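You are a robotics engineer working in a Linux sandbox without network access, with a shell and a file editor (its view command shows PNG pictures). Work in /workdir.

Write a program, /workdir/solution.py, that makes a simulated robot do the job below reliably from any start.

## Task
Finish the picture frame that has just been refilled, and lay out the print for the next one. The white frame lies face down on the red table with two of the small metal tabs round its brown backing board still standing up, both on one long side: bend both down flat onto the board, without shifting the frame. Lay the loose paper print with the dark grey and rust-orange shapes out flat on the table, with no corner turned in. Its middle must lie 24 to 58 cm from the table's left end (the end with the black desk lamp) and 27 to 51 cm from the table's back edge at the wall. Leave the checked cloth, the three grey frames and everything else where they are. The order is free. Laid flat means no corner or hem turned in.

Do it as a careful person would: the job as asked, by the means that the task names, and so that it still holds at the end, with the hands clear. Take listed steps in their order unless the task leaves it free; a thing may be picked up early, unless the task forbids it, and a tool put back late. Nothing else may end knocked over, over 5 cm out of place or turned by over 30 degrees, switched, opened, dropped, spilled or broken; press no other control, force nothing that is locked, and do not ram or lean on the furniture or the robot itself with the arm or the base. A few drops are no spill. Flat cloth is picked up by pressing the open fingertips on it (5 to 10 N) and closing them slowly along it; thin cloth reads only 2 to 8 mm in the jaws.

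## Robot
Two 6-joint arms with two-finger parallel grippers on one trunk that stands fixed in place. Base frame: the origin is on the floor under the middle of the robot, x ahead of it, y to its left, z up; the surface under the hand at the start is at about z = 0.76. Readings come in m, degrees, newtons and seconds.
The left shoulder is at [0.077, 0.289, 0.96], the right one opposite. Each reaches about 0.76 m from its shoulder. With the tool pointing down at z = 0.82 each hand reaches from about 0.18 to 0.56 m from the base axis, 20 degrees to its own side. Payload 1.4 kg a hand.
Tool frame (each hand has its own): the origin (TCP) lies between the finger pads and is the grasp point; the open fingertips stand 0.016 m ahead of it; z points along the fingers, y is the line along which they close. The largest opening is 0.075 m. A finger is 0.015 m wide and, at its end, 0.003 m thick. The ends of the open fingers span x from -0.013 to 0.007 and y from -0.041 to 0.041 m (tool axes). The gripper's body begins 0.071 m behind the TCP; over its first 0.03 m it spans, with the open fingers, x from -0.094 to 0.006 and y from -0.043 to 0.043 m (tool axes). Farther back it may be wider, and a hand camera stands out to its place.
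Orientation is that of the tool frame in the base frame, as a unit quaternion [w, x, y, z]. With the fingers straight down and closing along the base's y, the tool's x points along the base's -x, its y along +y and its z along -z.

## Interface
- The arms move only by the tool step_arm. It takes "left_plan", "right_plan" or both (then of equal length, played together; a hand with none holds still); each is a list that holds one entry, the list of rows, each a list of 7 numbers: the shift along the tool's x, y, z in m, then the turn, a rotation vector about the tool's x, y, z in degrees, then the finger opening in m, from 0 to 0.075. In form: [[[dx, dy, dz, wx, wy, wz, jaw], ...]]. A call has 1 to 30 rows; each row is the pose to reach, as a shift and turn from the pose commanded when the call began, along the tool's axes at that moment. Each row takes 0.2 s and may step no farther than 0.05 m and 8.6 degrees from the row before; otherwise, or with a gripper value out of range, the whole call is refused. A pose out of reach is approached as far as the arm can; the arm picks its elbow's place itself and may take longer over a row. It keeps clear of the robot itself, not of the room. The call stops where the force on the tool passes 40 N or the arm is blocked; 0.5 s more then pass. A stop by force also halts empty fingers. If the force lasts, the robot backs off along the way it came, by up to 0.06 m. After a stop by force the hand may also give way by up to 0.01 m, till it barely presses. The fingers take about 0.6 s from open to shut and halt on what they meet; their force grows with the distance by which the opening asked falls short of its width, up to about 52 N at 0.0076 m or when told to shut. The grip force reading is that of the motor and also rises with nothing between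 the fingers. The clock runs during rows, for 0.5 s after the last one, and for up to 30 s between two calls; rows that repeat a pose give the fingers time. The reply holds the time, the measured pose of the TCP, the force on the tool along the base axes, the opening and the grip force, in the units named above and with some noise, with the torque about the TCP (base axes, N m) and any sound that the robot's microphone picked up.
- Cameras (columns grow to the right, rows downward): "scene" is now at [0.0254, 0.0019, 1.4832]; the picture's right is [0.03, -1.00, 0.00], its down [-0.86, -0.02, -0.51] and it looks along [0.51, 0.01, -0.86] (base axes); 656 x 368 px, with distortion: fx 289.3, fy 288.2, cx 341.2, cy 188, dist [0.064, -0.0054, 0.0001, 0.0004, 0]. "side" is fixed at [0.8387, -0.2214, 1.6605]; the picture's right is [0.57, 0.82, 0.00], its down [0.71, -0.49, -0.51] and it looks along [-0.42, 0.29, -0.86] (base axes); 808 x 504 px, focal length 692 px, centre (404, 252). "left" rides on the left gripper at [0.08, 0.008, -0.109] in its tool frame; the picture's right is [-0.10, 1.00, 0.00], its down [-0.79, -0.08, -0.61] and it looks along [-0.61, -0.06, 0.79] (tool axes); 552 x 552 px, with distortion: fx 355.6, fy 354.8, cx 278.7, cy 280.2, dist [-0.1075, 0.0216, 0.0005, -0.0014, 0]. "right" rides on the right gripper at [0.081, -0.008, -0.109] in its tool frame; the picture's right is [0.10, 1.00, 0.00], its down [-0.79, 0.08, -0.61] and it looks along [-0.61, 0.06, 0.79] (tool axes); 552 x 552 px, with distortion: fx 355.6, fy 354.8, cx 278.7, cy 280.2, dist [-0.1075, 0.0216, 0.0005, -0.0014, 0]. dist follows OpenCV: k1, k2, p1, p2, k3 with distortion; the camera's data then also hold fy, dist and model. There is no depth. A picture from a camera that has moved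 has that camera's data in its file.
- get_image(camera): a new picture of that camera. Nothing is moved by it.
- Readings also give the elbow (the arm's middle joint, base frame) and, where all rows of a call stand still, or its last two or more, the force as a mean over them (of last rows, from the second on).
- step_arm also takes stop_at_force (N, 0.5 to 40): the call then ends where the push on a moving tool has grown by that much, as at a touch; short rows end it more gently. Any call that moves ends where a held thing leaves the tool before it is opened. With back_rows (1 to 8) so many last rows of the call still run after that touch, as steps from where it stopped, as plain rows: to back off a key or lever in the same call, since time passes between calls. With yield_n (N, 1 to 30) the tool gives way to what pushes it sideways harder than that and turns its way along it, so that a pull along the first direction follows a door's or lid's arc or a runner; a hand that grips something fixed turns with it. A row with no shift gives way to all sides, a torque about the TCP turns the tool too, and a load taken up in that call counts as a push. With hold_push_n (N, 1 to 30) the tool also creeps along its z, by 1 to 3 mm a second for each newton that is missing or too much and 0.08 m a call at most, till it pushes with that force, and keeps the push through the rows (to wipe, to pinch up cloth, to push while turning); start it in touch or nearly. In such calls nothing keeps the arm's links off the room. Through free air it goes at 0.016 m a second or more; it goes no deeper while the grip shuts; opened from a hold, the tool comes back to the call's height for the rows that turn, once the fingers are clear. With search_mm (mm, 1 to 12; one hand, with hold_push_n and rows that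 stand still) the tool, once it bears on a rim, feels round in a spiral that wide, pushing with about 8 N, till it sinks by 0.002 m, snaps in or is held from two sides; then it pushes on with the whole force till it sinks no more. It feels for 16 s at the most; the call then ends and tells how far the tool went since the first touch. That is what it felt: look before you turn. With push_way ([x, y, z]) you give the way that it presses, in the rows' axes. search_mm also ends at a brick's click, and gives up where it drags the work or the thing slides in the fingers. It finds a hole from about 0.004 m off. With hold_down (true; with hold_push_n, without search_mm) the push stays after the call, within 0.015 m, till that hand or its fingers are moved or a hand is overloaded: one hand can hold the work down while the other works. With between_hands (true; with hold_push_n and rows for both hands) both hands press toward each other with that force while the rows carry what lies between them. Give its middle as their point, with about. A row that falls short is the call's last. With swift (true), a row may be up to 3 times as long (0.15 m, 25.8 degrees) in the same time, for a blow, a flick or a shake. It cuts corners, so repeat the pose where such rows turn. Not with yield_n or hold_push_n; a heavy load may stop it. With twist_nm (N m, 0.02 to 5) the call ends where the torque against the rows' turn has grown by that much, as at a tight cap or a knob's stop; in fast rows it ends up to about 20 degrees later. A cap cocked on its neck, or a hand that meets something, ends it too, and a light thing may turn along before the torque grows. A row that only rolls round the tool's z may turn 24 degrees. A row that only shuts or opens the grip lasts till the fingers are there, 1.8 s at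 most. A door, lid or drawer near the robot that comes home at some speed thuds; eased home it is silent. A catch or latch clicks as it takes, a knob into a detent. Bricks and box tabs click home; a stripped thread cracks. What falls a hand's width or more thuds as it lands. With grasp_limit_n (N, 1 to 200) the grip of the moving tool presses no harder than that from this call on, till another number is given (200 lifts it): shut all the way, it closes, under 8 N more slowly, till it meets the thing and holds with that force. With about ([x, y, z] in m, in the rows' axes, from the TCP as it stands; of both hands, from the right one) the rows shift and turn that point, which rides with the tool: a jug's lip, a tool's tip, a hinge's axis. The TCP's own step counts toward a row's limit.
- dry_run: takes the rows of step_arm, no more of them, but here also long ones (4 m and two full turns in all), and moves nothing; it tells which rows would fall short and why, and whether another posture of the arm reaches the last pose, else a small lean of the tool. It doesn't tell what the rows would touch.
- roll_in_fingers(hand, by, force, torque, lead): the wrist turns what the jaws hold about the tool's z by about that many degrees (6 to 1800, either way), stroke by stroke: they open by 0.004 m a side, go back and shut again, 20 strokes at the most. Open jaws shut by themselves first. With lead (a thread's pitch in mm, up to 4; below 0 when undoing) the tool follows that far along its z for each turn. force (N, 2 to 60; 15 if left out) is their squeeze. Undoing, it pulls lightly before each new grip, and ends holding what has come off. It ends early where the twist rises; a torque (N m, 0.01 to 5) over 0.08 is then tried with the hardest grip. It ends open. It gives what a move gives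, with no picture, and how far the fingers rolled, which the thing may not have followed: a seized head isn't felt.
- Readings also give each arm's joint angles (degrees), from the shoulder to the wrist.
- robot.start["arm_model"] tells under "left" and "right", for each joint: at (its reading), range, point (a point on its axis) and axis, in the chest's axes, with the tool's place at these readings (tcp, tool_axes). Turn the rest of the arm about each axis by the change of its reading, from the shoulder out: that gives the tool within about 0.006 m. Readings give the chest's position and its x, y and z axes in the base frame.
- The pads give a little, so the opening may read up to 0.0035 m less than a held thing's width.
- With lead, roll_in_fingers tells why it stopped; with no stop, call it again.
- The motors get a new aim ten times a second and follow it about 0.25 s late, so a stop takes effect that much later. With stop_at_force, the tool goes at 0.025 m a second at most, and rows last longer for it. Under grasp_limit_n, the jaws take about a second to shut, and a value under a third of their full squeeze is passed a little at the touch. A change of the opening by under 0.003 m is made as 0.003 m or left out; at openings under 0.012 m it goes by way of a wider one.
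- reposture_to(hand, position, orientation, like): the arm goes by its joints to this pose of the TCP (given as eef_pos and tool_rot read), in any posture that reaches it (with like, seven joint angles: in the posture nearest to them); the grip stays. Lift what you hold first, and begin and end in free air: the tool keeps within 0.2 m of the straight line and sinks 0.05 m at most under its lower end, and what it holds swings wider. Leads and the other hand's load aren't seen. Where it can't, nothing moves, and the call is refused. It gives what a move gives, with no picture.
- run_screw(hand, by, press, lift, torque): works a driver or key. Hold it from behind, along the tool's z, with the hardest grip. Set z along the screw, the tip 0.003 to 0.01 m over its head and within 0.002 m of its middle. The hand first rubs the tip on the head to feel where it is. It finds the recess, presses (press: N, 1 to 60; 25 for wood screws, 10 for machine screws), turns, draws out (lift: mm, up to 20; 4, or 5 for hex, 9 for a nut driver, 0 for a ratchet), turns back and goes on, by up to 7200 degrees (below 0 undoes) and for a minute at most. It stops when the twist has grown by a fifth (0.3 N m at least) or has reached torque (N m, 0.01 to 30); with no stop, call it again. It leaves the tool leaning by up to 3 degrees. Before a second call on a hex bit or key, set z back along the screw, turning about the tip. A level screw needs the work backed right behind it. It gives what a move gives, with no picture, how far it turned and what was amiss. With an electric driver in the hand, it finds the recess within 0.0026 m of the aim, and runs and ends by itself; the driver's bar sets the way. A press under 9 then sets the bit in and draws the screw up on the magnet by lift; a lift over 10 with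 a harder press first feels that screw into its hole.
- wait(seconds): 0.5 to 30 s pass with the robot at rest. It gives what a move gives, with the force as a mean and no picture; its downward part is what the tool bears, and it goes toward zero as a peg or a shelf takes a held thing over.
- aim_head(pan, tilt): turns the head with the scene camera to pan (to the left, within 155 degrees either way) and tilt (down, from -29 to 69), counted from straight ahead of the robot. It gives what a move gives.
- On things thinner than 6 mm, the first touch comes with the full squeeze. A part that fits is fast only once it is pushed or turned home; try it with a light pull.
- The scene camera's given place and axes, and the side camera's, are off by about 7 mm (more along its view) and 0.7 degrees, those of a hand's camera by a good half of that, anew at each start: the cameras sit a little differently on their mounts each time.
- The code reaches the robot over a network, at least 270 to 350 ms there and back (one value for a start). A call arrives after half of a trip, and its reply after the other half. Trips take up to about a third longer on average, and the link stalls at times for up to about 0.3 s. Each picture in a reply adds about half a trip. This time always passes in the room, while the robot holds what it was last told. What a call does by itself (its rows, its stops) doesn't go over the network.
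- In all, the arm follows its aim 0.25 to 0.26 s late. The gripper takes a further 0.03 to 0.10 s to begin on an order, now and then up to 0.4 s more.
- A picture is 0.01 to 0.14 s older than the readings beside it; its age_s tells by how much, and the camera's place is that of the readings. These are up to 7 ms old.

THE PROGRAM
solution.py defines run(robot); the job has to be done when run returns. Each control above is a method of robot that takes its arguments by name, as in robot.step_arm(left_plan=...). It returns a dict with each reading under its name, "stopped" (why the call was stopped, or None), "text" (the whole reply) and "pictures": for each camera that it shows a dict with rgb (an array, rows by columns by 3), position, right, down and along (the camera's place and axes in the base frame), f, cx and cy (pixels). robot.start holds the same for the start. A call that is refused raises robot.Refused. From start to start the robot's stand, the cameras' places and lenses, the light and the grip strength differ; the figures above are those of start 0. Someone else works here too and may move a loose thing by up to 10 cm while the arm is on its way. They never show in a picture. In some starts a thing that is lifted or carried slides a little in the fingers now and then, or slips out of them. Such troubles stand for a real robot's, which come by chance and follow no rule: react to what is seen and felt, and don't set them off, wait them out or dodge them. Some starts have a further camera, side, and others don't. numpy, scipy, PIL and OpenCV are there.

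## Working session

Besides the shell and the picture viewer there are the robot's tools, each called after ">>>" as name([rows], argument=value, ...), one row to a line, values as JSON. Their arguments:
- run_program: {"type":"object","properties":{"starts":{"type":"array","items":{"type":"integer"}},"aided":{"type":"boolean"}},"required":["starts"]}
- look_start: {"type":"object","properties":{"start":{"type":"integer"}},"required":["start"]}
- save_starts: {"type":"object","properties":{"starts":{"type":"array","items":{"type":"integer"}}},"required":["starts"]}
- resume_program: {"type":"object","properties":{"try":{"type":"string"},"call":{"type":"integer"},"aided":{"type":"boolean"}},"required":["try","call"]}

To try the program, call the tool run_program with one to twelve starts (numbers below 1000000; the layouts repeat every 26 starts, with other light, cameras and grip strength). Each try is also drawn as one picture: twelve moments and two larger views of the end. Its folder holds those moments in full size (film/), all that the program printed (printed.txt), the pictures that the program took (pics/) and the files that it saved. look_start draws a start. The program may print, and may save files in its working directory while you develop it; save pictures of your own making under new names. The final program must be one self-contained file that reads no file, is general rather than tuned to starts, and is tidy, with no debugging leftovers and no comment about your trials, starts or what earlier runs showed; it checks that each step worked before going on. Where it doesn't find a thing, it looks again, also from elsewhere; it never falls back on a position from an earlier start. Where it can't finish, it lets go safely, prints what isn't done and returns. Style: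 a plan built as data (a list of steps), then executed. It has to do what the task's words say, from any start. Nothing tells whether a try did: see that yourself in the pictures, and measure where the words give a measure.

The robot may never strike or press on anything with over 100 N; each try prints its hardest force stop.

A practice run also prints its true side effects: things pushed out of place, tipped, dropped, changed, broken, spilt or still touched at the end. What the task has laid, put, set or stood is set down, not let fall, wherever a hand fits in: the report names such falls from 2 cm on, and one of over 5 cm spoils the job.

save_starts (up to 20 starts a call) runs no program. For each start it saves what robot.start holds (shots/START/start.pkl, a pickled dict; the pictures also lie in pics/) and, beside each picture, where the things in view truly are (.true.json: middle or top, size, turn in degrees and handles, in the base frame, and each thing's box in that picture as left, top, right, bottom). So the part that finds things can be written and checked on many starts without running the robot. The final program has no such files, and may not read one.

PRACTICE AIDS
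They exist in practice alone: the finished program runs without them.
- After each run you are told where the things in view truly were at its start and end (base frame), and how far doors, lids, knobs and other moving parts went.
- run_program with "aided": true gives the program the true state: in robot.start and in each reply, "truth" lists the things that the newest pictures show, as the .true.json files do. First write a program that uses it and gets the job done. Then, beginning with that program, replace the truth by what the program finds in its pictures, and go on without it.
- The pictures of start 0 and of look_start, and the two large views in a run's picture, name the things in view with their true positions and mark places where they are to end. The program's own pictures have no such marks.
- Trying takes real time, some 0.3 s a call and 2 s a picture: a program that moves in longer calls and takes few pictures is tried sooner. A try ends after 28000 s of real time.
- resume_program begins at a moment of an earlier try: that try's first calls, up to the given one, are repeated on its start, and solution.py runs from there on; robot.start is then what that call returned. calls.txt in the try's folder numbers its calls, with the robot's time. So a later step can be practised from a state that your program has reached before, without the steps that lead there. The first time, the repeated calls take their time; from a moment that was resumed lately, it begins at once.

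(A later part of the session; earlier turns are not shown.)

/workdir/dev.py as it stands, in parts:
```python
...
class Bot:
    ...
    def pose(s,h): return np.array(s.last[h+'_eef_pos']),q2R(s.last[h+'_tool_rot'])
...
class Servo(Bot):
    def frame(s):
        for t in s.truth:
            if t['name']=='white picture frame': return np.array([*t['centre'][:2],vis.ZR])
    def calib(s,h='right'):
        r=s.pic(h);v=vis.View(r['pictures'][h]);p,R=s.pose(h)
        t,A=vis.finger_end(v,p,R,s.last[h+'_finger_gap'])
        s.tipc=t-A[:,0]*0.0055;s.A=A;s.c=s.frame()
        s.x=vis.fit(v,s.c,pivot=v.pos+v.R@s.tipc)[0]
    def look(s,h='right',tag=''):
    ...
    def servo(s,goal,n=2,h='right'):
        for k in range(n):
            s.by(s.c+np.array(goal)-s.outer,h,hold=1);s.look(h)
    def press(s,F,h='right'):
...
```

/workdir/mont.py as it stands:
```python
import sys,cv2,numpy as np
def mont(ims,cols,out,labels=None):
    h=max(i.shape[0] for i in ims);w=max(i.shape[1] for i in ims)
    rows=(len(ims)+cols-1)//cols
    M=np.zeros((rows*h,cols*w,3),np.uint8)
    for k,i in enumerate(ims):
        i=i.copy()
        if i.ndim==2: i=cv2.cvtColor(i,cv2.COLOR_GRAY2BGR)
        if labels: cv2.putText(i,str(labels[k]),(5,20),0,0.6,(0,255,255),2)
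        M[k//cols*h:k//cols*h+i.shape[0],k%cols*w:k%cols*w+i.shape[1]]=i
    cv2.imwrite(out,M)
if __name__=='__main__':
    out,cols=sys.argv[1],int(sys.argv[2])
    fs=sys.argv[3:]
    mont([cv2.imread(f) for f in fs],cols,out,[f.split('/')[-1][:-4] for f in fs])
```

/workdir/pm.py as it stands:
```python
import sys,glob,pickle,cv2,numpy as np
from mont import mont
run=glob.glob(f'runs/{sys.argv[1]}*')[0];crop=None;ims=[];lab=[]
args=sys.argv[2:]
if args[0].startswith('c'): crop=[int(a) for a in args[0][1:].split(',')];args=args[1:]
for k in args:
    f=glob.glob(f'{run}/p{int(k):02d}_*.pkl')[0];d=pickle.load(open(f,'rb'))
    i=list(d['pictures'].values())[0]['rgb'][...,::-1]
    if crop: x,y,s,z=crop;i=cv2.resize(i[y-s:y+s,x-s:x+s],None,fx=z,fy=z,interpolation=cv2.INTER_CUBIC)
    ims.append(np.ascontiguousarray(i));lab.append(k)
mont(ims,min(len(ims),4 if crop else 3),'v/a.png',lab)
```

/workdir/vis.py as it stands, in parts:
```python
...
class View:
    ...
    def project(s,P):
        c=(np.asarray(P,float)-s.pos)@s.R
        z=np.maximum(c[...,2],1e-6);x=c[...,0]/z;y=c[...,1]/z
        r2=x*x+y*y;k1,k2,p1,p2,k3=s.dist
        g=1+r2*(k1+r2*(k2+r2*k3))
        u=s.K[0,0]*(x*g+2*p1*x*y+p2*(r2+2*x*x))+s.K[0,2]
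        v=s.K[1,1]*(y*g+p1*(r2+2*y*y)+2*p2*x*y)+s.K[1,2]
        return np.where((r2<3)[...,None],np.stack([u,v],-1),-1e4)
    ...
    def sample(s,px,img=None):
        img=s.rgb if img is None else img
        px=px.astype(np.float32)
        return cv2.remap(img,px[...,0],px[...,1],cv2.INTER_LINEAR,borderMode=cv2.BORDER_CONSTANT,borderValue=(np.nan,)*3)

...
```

>>> run_program(starts=[1], aided=true)

```text
start 1: the program ran to its end; ended at 63 s after 43 calls; force stops 0; side effects: none; picture: runs/011_start1/film.png
truly, at the start (base frame, m): rust abstract print middle [0.611, -0.031, 0.761], its own corners [[0.467, 0.081, 0.761], [0.457, -0.129, 0.761], [0.754, -0.142, 0.761], [0.764, 0.068, 0.761]], 100% lying open; near left table part top [0.515, 0.27, 0.76], turned -90.0 degrees; white frame upper left tab middle [0.425, -0.284, 0.779], turned to 90.0 degrees (shut 0.0, open 92.0); white frame backing board middle [0.35, -0.39, 0.77], turned -90.0 degrees; white frame bottom tab middle [0.206, -0.39, 0.772], turned to -0.0 degrees (shut 0.0, open 92.0); white frame pane middle [0.35, -0.39, 0.768], turned -90.0 degrees; white picture frame middle [0.35, -0.39, 0.768], turned -90.0 degrees; white frame lower right tab middle [0.275, -0.49, 0.772], turned to -0.0 degrees (shut 0.0, open 92.0); checked cloth middle [0.499, -0.182, 0.766], its own corners [[0.564, -0.228, 0.765], [0.581, -0.256, 0.763], [0.586, -0.25, 0.761], [0.502, -0.171, 0.77]], 26% lying open; white frame upper right tab middle [0.425, -0.49, 0.772], turned to -0.0 degrees (shut 0.0, open 92.0)
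truly, at the end (base frame, m): rust abstract print middle [0.578, 0.002, 0.76], its own corners [[0.457, 0.139, 0.76], [0.409, -0.066, 0.76], [0.698, -0.134, 0.76], [0.746, 0.071, 0.761]], 100% lying open; near left table part top [0.515, 0.27, 0.76], turned -90.0 degrees; white frame lower left tab middle [0.274, -0.289, 0.779], turned to 90.0 degrees (shut 0.0, open 92.0); white frame backing board middle [0.349, -0.397, 0.77], turned -90.0 degrees; white frame pane middle [0.349, -0.395, 0.768], turned -90.0 degrees; white picture frame middle [0.349, -0.395, 0.768], turned -90.0 degrees; white frame bottom tab middle [0.205, -0.395, 0.772], turned to -0.0 degrees (shut 0.0, open 92.0); white frame lower right tab middle [0.274, -0.496, 0.772], turned to -0.0 degrees (shut 0.0, open 92.0); white frame upper right tab middle [0.424, -0.496, 0.772], turned to -0.0 degrees (shut 0.0, open 92.0); white frame top tab middle [0.494, -0.44, 0.772], turned to -0.0 degrees (shut 0.0, open 92.0); marker cap middle [0.525, 0.48, 0.769], turned -108.0 degrees; checked cloth middle [0.499, -0.182, 0.766], its own corners [[0.564, -0.228, 0.765], [0.581, -0.256, 0.763], [0.586, -0.25, 0.761], [0.502, -0.171, 0.77]], 26% lying open; dry-wipe marker middle [0.476, 0.496, 0.769], turned -108.0 degrees; tumbler middle [0.58, 0.51, 0.806], turned -90.0 degrees
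truly, parts that move: white frame upper left tab turns from 0 (shut) to 92 (open) degrees: 90 at the start, 90 to 90 on the way, 90 at the end; white frame bottom tab turns from 0 (shut) to 92 (open) degrees: -0 at the start, -0 to -0 on the way, -0 at the end; white frame lower right tab turns from 0 (shut) to 92 (open) degrees: -0 at the start, -0 to -0 on the way, -0 at the end; white frame upper right tab turns from 0 (shut) to 92 (open) degrees: -0 at the start, -0 to -0 on the way, -0 at the end; spray bottle trigger turns from 0 (shut) to 20 (open) degrees: -0 at the start, -0 to -0 on the way, -0 at the end; white frame lower left tab turns from 0 (shut) to 92 (open) degrees: 90 at the start, 90 to 90 on the way, 90 at the end; white frame top tab turns from 0 (shut) to 92 (open) degrees: -0 at the start, -0 to -0 on the way, -0 at the end
[ 281.4 -158.6  774.3] [ 1.4  1.4 10.5] [-2.4, -1.7, 9.7]
[ 282.3 -160.8  774.4] [ 2.3  9.2 10.6] [0.4, 2.0, 8.1]
[ 282.6 -161.9  774.1] [ 2.6 18.1 10.3] [0.6, 5.0, 8.3]
[ 282.6 -163.6  774.1] [ 2.6 26.4 10.3] [1.5, 6.2, 6.5]
[ 283.9 -170.9  774.2] [ 3.9 29.1 10.4] [1.2, 7.0, 6.0]
[ 285.5 -179.7  774. ] [ 5.5 30.3 10.2] [1.1, 6.0, 5.3]
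[ 0.35  -0.39   0.776]
[ 352.3 -359.5  785.7] [ 2.3  0.5 15.9] [-2.6, 1.2, 11.4]
[ 351.9 -361.1  785.8] [ 1.9  8.9 16. ] [-2.3, 3.5, 12.2]
[ 351.5 -365.1  785.6] [ 1.5 14.9 15.8] [-2.8, 4.6, 11.3]
[ 350.6 -373.1  785.7] [ 0.6 16.9 15.9] [-1.8, 4.6, 9.6]
[ 350.1 -381.5  785.7] [ 0.1 18.5 15.9] [-2.9, 4.9, 10.0]
[ 349.6 -391.4  785.8] [-0.4 18.6 16. ] [-1.4, 4.2, 10.8]
[ 0.349 -0.395  0.776]
[504.3  31.7 792.7] [-0.7  1.7  2.7] [-4.2, 2.6, 1.4]
[492.7  59.  785.5] [-2.3 -1.  -4.5] [5.0, -4.1, -1.4]
      rust abstract print [0.609, -0.029, 0.76]   1.0 [[0.763, 0.068, 0.761], [0.466, 0.084, 0.76], [0.455, -0.126, 0.76], [0.752, -0.142, 0.76]]
      checked cloth [0.499, -0.182, 0.766]   0.26 [[0.581, -0.256, 0.763], [0.583, -0.127, 0.77], [0.415, -0.127, 0.769], [0.409, -0.201, 0.767]]
[482.7  89.9 785.1] [-2.3 -0.1 -4.9] [4.3, -3.2, -0.7]
      rust abstract print [0.591, -0.012, 0.76]   1.0 [[0.754, 0.068, 0.761], [0.461, 0.115, 0.76], [0.428, -0.092, 0.76], [0.721, -0.139, 0.76]]
      checked cloth [0.499, -0.182, 0.766]   0.26 [[0.581, -0.256, 0.763], [0.583, -0.127, 0.77], [0.415, -0.127, 0.769], [0.409, -0.201, 0.767]]
[473.3 119.3 784.8] [-1.7 -0.7 -5.2] [3.5, -1.8, -1.5]
      rust abstract print [0.578, 0.002, 0.76]   1.0 [[0.746, 0.071, 0.761], [0.457, 0.139, 0.76], [0.409, -0.066, 0.76], [0.698, -0.134, 0.76]]
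      checked cloth [0.499, -0.182, 0.766]   0.26 [[0.581, -0.256, 0.763], [0.583, -0.127, 0.77], [0.415, -0.127, 0.769], [0.409, -0.201, 0.767]]
[463.1 150.1 785.9] [-1.9  0.1 -4.1] [3.1, -2.5, -1.2]
      rust abstract print [0.578, 0.002, 0.76]   1.0 [[0.746, 0.071, 0.761], [0.457, 0.139, 0.76], [0.409, -0.066, 0.76], [0.698, -0.134, 0.76]]
      checked cloth [0.499, -0.182, 0.766]   0.26 [[0.581, -0.256, 0.763], [0.583, -0.127, 0.77], [0.415, -0.127, 0.769], [0.409, -0.201, 0.767]]
```

```bash
cd /workdir; cat > solution.py <<'E'
import sys,os
sys.path.insert(0,'/workdir')
def run(robot):
    from dev import Servo,ori,np,Rot
    b=Servo(robot)
    b.truth=robot.start['truth'];c=b.frame()
    b.go('right',[((c[0]-0.08,c[1]+0.02,0.97),ori(0,0,0))],hold=1,show=False);b.calib()
    E=Rot.from_rotvec(-b.x[3:]).as_matrix()
    for u in(-0.075,0.075):
        g=0.014
        b.go('right',[((c[0]+u-0.01,c[1]+0.10,0.84),E@ori(0,0,0))],jaw=g,hold=1,show=False);b.look()
        b.servo((u-0.001,0.106+g/2,0.018),1)
        b.servo((u,0.106+g/2,0.001),1)
        b.by((0,0,0),jaw=0,hold=2);b.look(tag='shut')
        piv=np.array([u,0.106,-0.004])+b.c-(b.tip-b.pose('right')[1][:,2]*0.016-b.pose('right')[0])
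        piv=piv+b.cmd['right'][0]-b.pose('right')[0]
        for k in range(3):
            p,R=b.cmd['right'];way=[]
            for a in(5,10,15):
                D=Rot.from_euler('x',a,degrees=True).as_matrix();way.append((piv+D@(p-piv)+[0,0,-0.001*a/5],D@R))
            piv=piv+[0,0,-0.003]
            b.go('right',way,hold=1,show=False);b.look(tag='roll')
        b.by((0,0,0),jaw=0.005,hold=2);b.look(tag='open')
        b.by((0,-0.03,0.04),hold=1)
        b.go('right',[((c[0]+u-0.01,c[1]+0.095,0.83),E@ori(0,0,0))],jaw=0,hold=1,show=False);b.look()
        b.servo((u-0.002,0.098,0.015),1)
        b.press(16);b.look(tag='flat')
        b.by((0,0,0.06),hold=1)
E
```

```text
(no output)
```

>>> run_program(starts=[1], aided=true)

```text
start 1: the program ran to its end; ended at 69 s after 58 calls; force stops 0; side effects: none; picture: runs/012_start1/film.png
truly, at the start (base frame, m): rust abstract print middle [0.611, -0.031, 0.761], its own corners [[0.467, 0.081, 0.761], [0.457, -0.129, 0.761], [0.754, -0.142, 0.761], [0.764, 0.068, 0.761]], 100% lying open; near left table part top [0.515, 0.27, 0.76], turned -90.0 degrees; white frame upper left tab middle [0.425, -0.284, 0.779], turned to 90.0 degrees (shut 0.0, open 92.0); white frame backing board middle [0.35, -0.39, 0.77], turned -90.0 degrees; white frame bottom tab middle [0.206, -0.39, 0.772], turned to -0.0 degrees (shut 0.0, open 92.0); white frame pane middle [0.35, -0.39, 0.768], turned -90.0 degrees; white picture frame middle [0.35, -0.39, 0.768], turned -90.0 degrees; white frame lower right tab middle [0.275, -0.49, 0.772], turned to -0.0 degrees (shut 0.0, open 92.0); checked cloth middle [0.499, -0.182, 0.766], its own corners [[0.564, -0.228, 0.765], [0.581, -0.256, 0.763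], [0.586, -0.25, 0.761], [0.502, -0.171, 0.77]], 26% lying open; white frame upper right tab middle [0.425, -0.49, 0.772], turned to -0.0 degrees (shut 0.0, open 92.0)
truly, at the end (base frame, m): rust abstract print middle [0.611, -0.031, 0.761], its own corners [[0.467, 0.081, 0.761], [0.457, -0.129, 0.761], [0.754, -0.142, 0.761], [0.764, 0.068, 0.761]], 100% lying open; near left table part top [0.515, 0.27, 0.76], turned -90.0 degrees; white frame upper left tab middle [0.425, -0.287, 0.772], turned to -0.0 degrees (shut 0.0, open 92.0); white frame hanger ring middle [0.467, -0.389, 0.773], turned to -0.0 degrees (shut 0.0, open 165.0); white frame backing board middle [0.35, -0.388, 0.77], turned -90.0 degrees; white picture frame middle [0.35, -0.388, 0.768], turned -90.0 degrees; white frame pane middle [0.35, -0.388, 0.768], turned -90.0 degrees; checked cloth middle [0.499, -0.182, 0.766], its own corners [[0.564, -0.228, 0.765], [0.581, -0.256, 0.763], [0.586, -0.25, 0.761], [0.502, -0.171, 0.77]], 26% lying open; white frame top tab middle [0.495, -0.433, 0.772], turned to -0.0 degrees (shut 0.0, open 92.0); white frame bottom tab middle [0.206, -0.388, 0.772], turned to -0.0 degrees (shut 0.0, open 92.0)
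truly, parts that move: white frame upper left tab turns from 0 (shut) to 92 (open) degrees: 90 at the start, -0 to 90 on the way, -0 at the end; white frame bottom tab turns from 0 (shut) to 92 (open) degrees: -0 at the start, -0 to -0 on the way, -0 at the end; white frame lower right tab turns from 0 (shut) to 92 (open) degrees: -0 at the start, -0 to -0 on the way, -0 at the end; white frame upper right tab turns from 0 (shut) to 92 (open) degrees: -0 at the start, -0 to -0 on the way, -0 at the end; white frame lower left tab turns from 0 (shut) to 92 (open) degrees: 90 at the start, -0 to 90 on the way, -0 at the end; white frame hanger ring turns from 0 (shut) to 165 (open) degrees: -0 at the start, -0 to -0 on the way, -0 at the end; white frame top tab turns from 0 (shut) to 92 (open) degrees: -0 at the start, -0 to -0 on the way, -0 at the end
 -0.39] [('u', 90.0), ('l', 90.0)]
 3  out=-75.2 113.4 -0.1 in=-75.2 99.7 -0.1 pc=2.0 0.3 0.4 F=[-0.1, -0.8, 1.1] G=0.0 fr=[ 0.35 -0.39] [('u', 90.0), ('l', 90.0)]
 4 shut out=-75.7 106.6 -0.4 in=-75.7 106.6 -0.4 pc=1.7 0.9 -0.1 F=[-1.4, -0.7, 2.0] G=48.7 fr=[ 0.35 -0.39] [('u', 90.0)]
 5 roll out=-75.8 105.6 1.4 in=-75.8 105.6 1.4 pc=0.9 -0.2 2.0 F=[-2.3, 1.1, 3.4] G=48.7 fr=[ 0.35 -0.39] [('u', 90.0)]
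 6 roll out=-76.0 105.6 -0.8 in=-76.0 105.6 -0.8 pc=-0.6 -0.1 4.4 F=[-2.7, -0.3, 5.0] G=48.2 fr=[ 0.35 -0.39] [('u', 90.0)]
 7 roll out=-80.6 106.6 -2.9 in=-80.6 106.6 -2.9 pc=-2.7 0.5 7.3 F=[-1.6, 0.1, 5.2] G=48.4 fr=[ 0.35 -0.39] [('u', 90.0)]
 8 open out=-79.0 110.1 -2.0 in=-79.1 105.9 -6.2 pc=-1.0 1.0 6.7 F=[-1.3, 0.0, 3.7] G=0.1 fr=[ 0.35 -0.39] [('u', 90.0), ('l', 46.9)]
 9  out=-83.1 94.9 36.1 in=-83.1 94.9 36.1 pc=1.7 -0.6 -1.2 F=[-0.9, -0.8, -0.2] G=39.0 fr=[ 0.35 -0.39] [('u', 90.0), ('l', 46.9)]
10  out=-76.9 98.6 17.4 in=-76.9 98.6 17.4 pc=1.9 0.3 1.4 F=[-0.6, -0.5, 1.8] G=39.2 fr=[ 0.35 -0.39] [('u', 90.0), ('l', 46.9)]
11 flat out=-75.9 94.7 -5.1 in=-75.9 94.7 -5.1 pc=3.1 -2.9 13.3 F=[-1.8, -0.6, 16.7] G=39.3 fr=[ 0.35 -0.39] [('u', 90.0), ('l', -0.0)]
12  out=63.5 105.6 49.9 in=63.5 91.6 50.1 pc=-1.8 -1.5 2.6 F=[-6.4, 0.6, -0.5] G=0.0 fr=[ 0.35 -0.39] [('u', 90.0)]
13  out=73.4 107.8 18.7 in=73.4 93.8 18.9 pc=-2.1 -4.6 3.2 F=[-4.1, -0.8, 1.0] G=0.0 fr=[ 0.35 -0.39] [('u', 90.0)]
14  out=78.1 114.6 2.2 in=78.1 100.6 2.3 pc=0.9 -2.8 4.5 F=[-1.9, -1.0, 1.8] G=0.0 fr=[ 0.35 -0.39] [('u', 90.0)]
15 shut out=78.1 106.5 2.2 in=78.1 106.5 2.2 pc=0.8 -2.8 4.6 F=[-1.0, -0.6, 2.0] G=48.2 fr=[ 0.35  -0.389] [('u', 90.0)]
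16 roll out=78.3 105.3 3.1 in=78.3 105.3 3.1 pc=0.2 -3.0 6.7 F=[-4.0, -0.1, 2.7] G=48.4 fr=[ 0.35  -0.389] [('u', 78.6)]
17 roll out=78.6 103.3 3.0 in=78.6 103.3 3.0 pc=-0.9 -2.6 8.9 F=[-6.2, 1.4, 3.8] G=48.4 fr=[ 0.35  -0.389] [('u', 62.8)]
18 roll out=74.9 105.8 -2.2 in=74.9 105.8 -2.2 pc=-1.8 -2.0 11.4 F=[-4.5, 0.0, 4.4] G=48.3 fr=[ 0.35  -0.388] [('u', 47.4)]
19 open out=77.9 105.0 2.9 in=77.8 100.7 -1.2 pc=-2.3 -2.8 12.1 F=[-0.4, -0.4, 0.7] G=0.1 fr=[ 0.35  -0.388] [('u', 47.3)]
20  out=63.7 92.7 33.4 in=63.7 92.7 33.4 pc=-1.1 0.8 -4.0 F=[-2.5, -1.4, -1.9] G=39.5 fr=[ 0.35  -0.388] [('u', 47.3)]
21  out=73.6 96.4 22.9 in=73.6 96.4 22.9 pc=-0.7 -0.7 3.8 F=[-3.6, -1.3, 1.0] G=39.0 fr=[ 0.35  -0.388] [('u', 47.3)]
22 flat out=78.5 92.5 -5.2 in=78.5 92.5 -5.2 pc=4.1 -3.7 35.1 F=[-2.5, -0.3, 16.8] G=38.8 fr=[ 0.35  -0.388] [('u', -0.0)]
```

```bash
cd /workdir; cat runs/012*/printed.txt | head -5
```

```text
 1  out=-81.7 108.4 48.7 in=-81.7 94.7 48.6 pc=3.4 0.9 1.0 F=[-0.7, -1.3, 2.3] G=0.1 fr=[ 0.35 -0.39] [('u', 90.0), ('l', 90.0)]
 2  out=-76.8 111.8 17.8 in=-76.9 98.1 17.8 pc=2.7 -0.3 1.4 F=[-1.6, -0.9, 1.3] G=0.0 fr=[ 0.35 -0.39] [('u', 90.0), ('l', 90.0)]
 3  out=-75.2 113.4 -0.1 in=-75.2 99.7 -0.1 pc=2.0 0.3 0.4 F=[-0.1, -0.8, 1.1] G=0.0 fr=[ 0.35 -0.39] [('u', 90.0), ('l', 90.0)]
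 4 shut out=-75.7 106.6 -0.4 in=-75.7 106.6 -0.4 pc=1.7 0.9 -0.1 F=[-1.4, -0.7, 2.0] G=48.7 fr=[ 0.35 -0.39] [('u', 90.0)]
 5 roll out=-75.8 105.6 1.4 in=-75.8 105.6 1.4 pc=0.9 -0.2 2.0 F=[-2.3, 1.1, 3.4] G=48.7 fr=[ 0.35 -0.39] [('u', 90.0)]
```

```bash
cd /workdir; cp solution.py exp_pinch.py
cat > t4.py <<'E'
from vis import *;import pickle,json
np.set_printoptions(precision=2,suppress=True,linewidth=200)
S={}
for s in range(26):
    d=pickle.load(open(f'shots/{s}/start.pkl','rb'))
    th={t['name']:t for t in json.load(open(f'shots/{s}/pics/000_scene.true.json'))['things']}
    f=np.array(th['white picture frame']['centre']);p=np.array(th['rust abstract print']['centre'])
    pts={'board':f+[-.06,.03,0],'table':f+[-.03,.2,0],'table2':f+[-.06,.55,0],'paper':p+[-.04,-.06,0],'orange':p+[-.075,.05,0],'grey':p+[.06,0,0]}
    for cam,pic in d['pictures'].items():
        v=View(pic);b=cv2.blur(v.rgb,(5,5))
        for n,P in pts.items():
            c=v.sample(v.project(P)[None,None],b)[0,0]
            if np.isfinite(c).all(): S.setdefault((n,cam),[]).append([np.log(c[0]/c[1]),np.log(c[2]/c[1]),c[1]])
for k in sorted(S):
    a=np.array(S[k])
    if len(a)>8: print(k,len(a),*[np.percentile(a[:,i],[0,15,50,85,100]) for i in range(3)])
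E
python3 t4.py
```

```text
('board', 'right') 26 [0.08 0.11 0.13 0.14 0.17] [-0.5  -0.48 -0.46 -0.44 -0.4 ] [ 95.11 105.83 112.29 121.42 148.44]
('board', 'scene') 26 [0.08 0.12 0.14 0.16 0.24] [-0.53 -0.49 -0.47 -0.44 -0.4 ] [ 80.83  91.3  100.42 108.48 114.89]
('board', 'side') 25 [0.09 0.11 0.13 0.16 0.19] [-0.5  -0.48 -0.45 -0.42 -0.38] [ 85.49  98.55 115.82 122.61 142.09]
('grey', 'left') 26 [-0.2  -0.17 -0.14 -0.07 -0.04] [-0.11 -0.07 -0.04 -0.02  0.02] [ 42.3   70.62  84.82 140.3  204.88]
('grey', 'right') 26 [-0.19 -0.07  0.06  0.12  0.34] [-0.13 -0.11 -0.07 -0.02  0.04] [ 19.85  22.07  26.81  31.99 161.33]
('grey', 'scene') 26 [-0.15 -0.11 -0.07 -0.04  0.04] [-0.09 -0.03 -0.01  0.02  0.05] [26.61 37.31 43.96 56.89 60.16]
('grey', 'side') 26 [-0.2  -0.18 -0.15 -0.13 -0.09] [-0.09 -0.05 -0.02 -0.01  0.03] [45.32 60.54 68.82 74.33 88.81]
('orange', 'left') 26 [-0.11  0.01  0.4   0.43  0.47] [-0.64 -0.58 -0.54 -0.13 -0.06] [ 54.4   63.04  74.56 139.78 164.49]
('orange', 'right') 26 [-0.13 -0.07 -0.    0.4   0.42] [-0.58 -0.56 -0.05 -0.01  0.04] [ 27.52  35.74  43.3   68.15 134.12]
('orange', 'scene') 26 [-0.13 -0.09 -0.05  0.32  0.52] [-0.63 -0.34 -0.02  0.01  0.05] [25.58 30.72 39.19 51.17 60.49]
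('orange', 'side') 26 [0.05 0.38 0.4  0.44 0.46] [-0.64 -0.56 -0.53 -0.49 -0.05] [42.74 51.47 60.24 68.98 79.5 ]
('paper', 'left') 26 [-0.12 -0.1  -0.08 -0.04  0.43] [-0.51 -0.1  -0.08 -0.07 -0.01] [ 68.73 154.35 180.85 195.74 254.61]
('paper', 'right') 26 [-0.15 -0.09  0.03  0.07  0.12] [-0.13 -0.11 -0.07 -0.03  0.08] [ 22.56  24.99  30.11 144.77 169.01]
('paper', 'scene') 26 [-0.14 -0.1  -0.09 -0.05  0.02] [-0.15 -0.11 -0.08 -0.06 -0.02] [ 38.05 124.28 143.38 157.08 167.56]
('paper', 'side') 26 [-0.13 -0.11 -0.09 -0.06 -0.05] [-0.12 -0.1  -0.08 -0.07 -0.03] [125.64 135.25 159.47 172.15 208.86]
('table', 'left') 26 [0.31 0.32 0.35 0.38 0.4 ] [-0.18 -0.15 -0.14 -0.11 -0.08] [ 61.98  76.55  88.36  96.23 146.67]
('table', 'right') 26 [0.29 0.31 0.34 0.35 0.36] [-0.17 -0.15 -0.13 -0.1  -0.07] [57.17 66.36 77.83 82.56 97.08]
('table', 'scene') 26 [0.28 0.32 0.35 0.36 0.45] [-0.19 -0.15 -0.13 -0.1  -0.08] [40.04 58.78 65.65 71.55 78.16]
('table', 'side') 26 [-0.12  0.23  0.3   0.35  0.4 ] [-0.15 -0.13 -0.11 -0.08  0.03] [ 32.61  60.9   75.42  88.48 111.1 ]
('table2', 'left') 26 [0.32 0.33 0.35 0.38 0.4 ] [-0.17 -0.15 -0.14 -0.12 -0.09] [ 51.06  78.53  92.65 104.64 154.51]
('table2', 'scene') 26 [0.17 0.31 0.35 0.37 0.41] [-0.17 -0.15 -0.14 -0.1  -0.02] [37.21 50.54 71.59 80.94 87.84]
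('table2', 'side') 26 [0.22 0.3  0.33 0.37 0.39] [-0.19 -0.15 -0.12 -0.1  -0.06] [ 56.29  66.44  88.37  96.05 120.49]
```

```bash
cd /workdir && ls && cat kin.py && cat vis.py
```

```text
__pycache__
dev.py
exp_pinch.py
kin.py
mont.py
pics
pm.py
runs
shots
solution.py
start0
summ.py
t1.py
t2.py
t3.py
t4.py
v
vis.py
import numpy as np,pickle
from scipy.spatial.transform import Rotation as Rot
from scipy.optimize import least_squares
AM=pickle.load(open('/workdir/shots/0/start.pkl','rb'))['arm_model']
CH=np.array([0,0,0.96])
def fk(h,q,pts=False):
    m=AM[h];R=np.eye(3);t=np.zeros(3);P=[]
    for i in range(7):
        a=np.array(m['axis'][i]);p=np.array(m['point'][i])
        P.append(R@p+t+CH)
        if not a.any(): continue
        r=Rot.from_rotvec(a/np.linalg.norm(a)*np.radians(q[i]-m['at'][i])).as_matrix()
        t=R@(p-r@p)+t;R=R@r
    T=R@np.array(m['tool_axes']).T
    if pts: return P
    return R@np.array(m['tcp'])+t+CH,T
def ik(h,p,R,q0=None):
    m=AM[h];idx=[0,1,3,4,5,6];rg=np.array(m['range'])[idx]
    def full(x):
        q=np.zeros(7);q[idx]=x;return q
    def f(x):
        a,T=fk(h,full(x));return np.r_[(a-p)*1000,np.degrees(Rot.from_matrix(T@R.T).as_rotvec())*3]
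    r=least_squares(f,np.array(q0 if q0 is not None else m['at'])[idx],bounds=(rg[:,0],rg[:,1]))
    return full(r.x).round(1),round(np.linalg.norm(r.fun),1)
DOWN=np.diag([-1.,1,-1])
def ori(yaw=0,pitch=0,roll=0):
    # pitch>0: fingers point forward; roll>0 fingers point to +y
    return (Rot.from_euler('z',yaw,degrees=True)*Rot.from_euler('y',-pitch,degrees=True)*Rot.from_euler('x',roll,degrees=True)).as_matrix()@DOWN
if __name__=='__main__':
    for p in [(0.275,-0.284,0.79),(0.425,-0.284,0.79),(0.525,-0.234,0.79),(0.6,-0.234,0.79),(0.2,-0.284,0.79)]:
        for o in [(0,0,0),(0,20,0),(0,0,-20),(-90,0,0),(-90,20,0),(90,0,0)]:
            print('R',p,o,*ik('right',np.array(p),ori(*o)))
    for p in [(0.60,0.08,0.78),(0.66,0.06,0.78),(0.5,0.38,0.78),(0.35,-0.28,0.79),(0.22,-0.3,0.79),(0.55,-0.1,0.78)]:
        for o in [(0,0,0),(0,20,0),(0,35,0),(-20,35,0),(-60,35,0),(-70,50,0)]:
            print('L',p,o,*ik('left',np.array(p),ori(*o)))
import numpy as np, cv2
from scipy.spatial.transform import Rotation as Rot
from scipy.optimize import least_squares
from scipy.ndimage import gaussian_filter1d, map_coordinates

class View:
    def __init__(s,pic):
        s.rgb=np.asarray(pic['rgb'],np.float32)
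        s.pos=np.array(pic['position'],float)
        s.R=Rot.from_matrix(np.array([pic['right'],pic['down'],pic['along']],float).T).as_matrix()
        s.K=np.array([[pic['f'],0,pic['cx']],[0,pic.get('fy',pic['f']),pic['cy']],[0,0,1]],float)
        s.dist=np.array(pic.get('dist',np.zeros(5)),float)
        s.h,s.w=s.rgb.shape[:2]
    def project(s,P):
        c=(np.asarray(P,float)-s.pos)@s.R
        z=np.maximum(c[...,2],1e-6);x=c[...,0]/z;y=c[...,1]/z
        r2=x*x+y*y;k1,k2,p1,p2,k3=s.dist
        g=1+r2*(k1+r2*(k2+r2*k3))
        u=s.K[0,0]*(x*g+2*p1*x*y+p2*(r2+2*x*x))+s.K[0,2]
        v=s.K[1,1]*(y*g+p1*(r2+2*y*y)+2*p2*x*y)+s.K[1,2]
        return np.where((r2<3)[...,None],np.stack([u,v],-1),-1e4)
    def camrays(s,px):
        px=np.asarray(px,float)
        n=cv2.undistortPointsIter(px.reshape(-1,1,2),s.K,s.dist,None,None,(3,20,1e-7)).reshape(px.shape)
        return np.concatenate([n,np.ones(px.shape[:-1]+(1,))],-1)
    def onplane(s,px,z):
        d=s.camrays(px)@s.R.T
        return s.pos+d*((z-s.pos[2])/d[...,2])[...,None]
    def sample(s,px,img=None):
        img=s.rgb if img is None else img
        px=px.astype(np.float32)
        return cv2.remap(img,px[...,0],px[...,1],cv2.INTER_LINEAR,borderMode=cv2.BORDER_CONSTANT,borderValue=(np.nan,)*3)

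OUT=np.array([0.160,0.116]);INN=np.array([0.1505,0.1065]);ZR=0.776
def sides(half):
    for ax in(0,1):
        for sg in(-1,1):
            n=np.zeros(3);n[ax]=sg;t=np.zeros(3);t[1-ax]=1
            yield n,t,half[ax],INN[1-ax]
def edges(v,c,reach,inn):
    """c: frame centre (top), axis-aligned"""
    obs=[]
    for (n,t,hi,L),(_,_,ho,_) in zip(sides(inn),sides(OUT)):
        s=np.arange(-L+0.006,L-0.005,0.003)
        for h,sg in((hi,1),(ho,-1)):
            if sg<0 and (v.pos-c)@n>ho-0.003: continue
            P=c+n*h+s[:,None]*t
            px=v.project(P);tg=v.project(P+t*1e-3)-px;nn=v.project(P+n*1e-3)-px
            ok=(px>3).all(1)&(px[:,0]<v.w-4)&(px[:,1]<v.h-4)
            if ok.sum()<3: continue
            px,tg,nn=px[ok],tg[ok],nn[ok]
            N=np.stack([tg[:,1],-tg[:,0]],1);N/=np.linalg.norm(N,axis=1)[:,None];N*=np.sign((N*nn).sum(1))[:,None]*sg
            k=np.arange(-reach-4,reach+4.1,0.5)
            prof=v.sample(px[:,None]+k[None,:,None]*N[:,None])
            B=prof.min(-1)
            g=np.nan_to_num(gaussian_filter1d(B,1.5,axis=1,order=1))[:,8:-8]*2
            for i in range(len(px)):
                j=g[i].argmax()
                if j==0 or j==g.shape[1]-1: continue
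                a,b,cc=g[i,j-1:j+2];off=k[8+j]+0.25*(a-cc)/(a-2*b+cc-1e-9)
                w=prof[i,8+j+4];d=prof[i,8+j-4]
                if not(w.min()>0.8*w.max() and w.min()>1.45*d.min() and w.min()>65): continue
                obs.append((px[i]+off*N[i],c+n*h,t,sg,n))
    return obs
def fit(v,c,sig_p=0.02,sig_r=0.1,reaches=(30,12,5,3),inn=INN,pivot=None):
    p0,R0=v.pos.copy(),v.R.copy();x=np.zeros(6)
    pivot=p0 if pivot is None else pivot
    def pose(x):
        D=Rot.from_rotvec(x[3:]).as_matrix()
        return pivot+x[:3]+D@(p0-pivot),D@R0
    for reach in reaches:
        obs=edges(v,c,reach,inn)
        rays=v.camrays(np.array([o[0] for o in obs]));A=np.array([o[1] for o in obs]);T=np.array([o[2] for o in obs])
        key=np.unique(A.round(5),axis=0,return_inverse=True,return_counts=True)
        w0=np.sqrt(4/np.maximum(key[2][key[1].ravel()],20))/0.4
        def res(x):
            p,R=pose(x)
            m=np.cross(A-p,T)@R
            return (m*rays).sum(1)/np.hypot(m[:,0],m[:,1])*v.K[0,0]
        for it in range(4):
            w=w0/np.sqrt(1+(res(x)/max(0.5,reach/2/(it+1)))**2)
            x=least_squares(lambda x:np.r_[w*res(x),x[:3]/sig_p,x[3:]/sig_r],x,x_scale=[.01]*3+[.05]*3,method='lm').x
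        v.pos,v.R=pose(x)
    r=res(x)
    return x,r,obs
def draw(v,c,obs,r):
    im=np.ascontiguousarray(v.rgb[...,::-1].astype(np.uint8))
    for o,e in zip(obs,r): cv2.circle(im,tuple(int(round(a)) for a in o[0]),1,(0,255,0) if abs(e)<1 else (0,0,255),-1)
    return im

def tip_pixel(v,guess,axis):
    """end of a dark finger near guess; axis: unit picture direction in which it points"""
    side=np.array([-axis[1],axis[0]])
    a=np.arange(-30,30.1,0.25);b=np.arange(-30,30.1,0.25)
    px=guess+a[:,None,None]*axis+b[None,:,None]*side
    g=v.sample(px)[...,0]
    dark,light=np.percentile(g,4),np.percentile(g,70)
    n,lab=cv2.connectedComponents((g<(dark+light)/2).astype(np.uint8))
    k=np.bincount(lab[0],minlength=n);k[0]=0
    m=lab==k.argmax()
    rows=np.nonzero(m.sum(1)>=12)[0];i=rows.max()
    j=np.nonzero(m[i-8])[0].mean()
    return guess+a[i]*axis+(b[0]+0.25*j)*side

def finger_end(v,p,R,gap):
    T=[]
    for sg in(-1,1):
        P=p+R@np.array([0.0055,sg*(gap/2+.0015),0.016]);g=v.project(P);ax=v.project(P+R[:,2]*.001)-g;ax/=np.linalg.norm(ax)
        T.append(tip_pixel(v,g,ax))
    r=v.camrays(np.array(T))@v.R.T@R
    ab=np.linalg.lstsq(np.stack([-r[0],r[1]],1),np.array([0,gap+.003,0]),rcond=None)[0]
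    mid=(r[0]*ab[0]+r[1]*ab[1])/2
    return v.R.T@R@mid, v.R.T@R    # tip in camera axes, tool axes in camera axes
```

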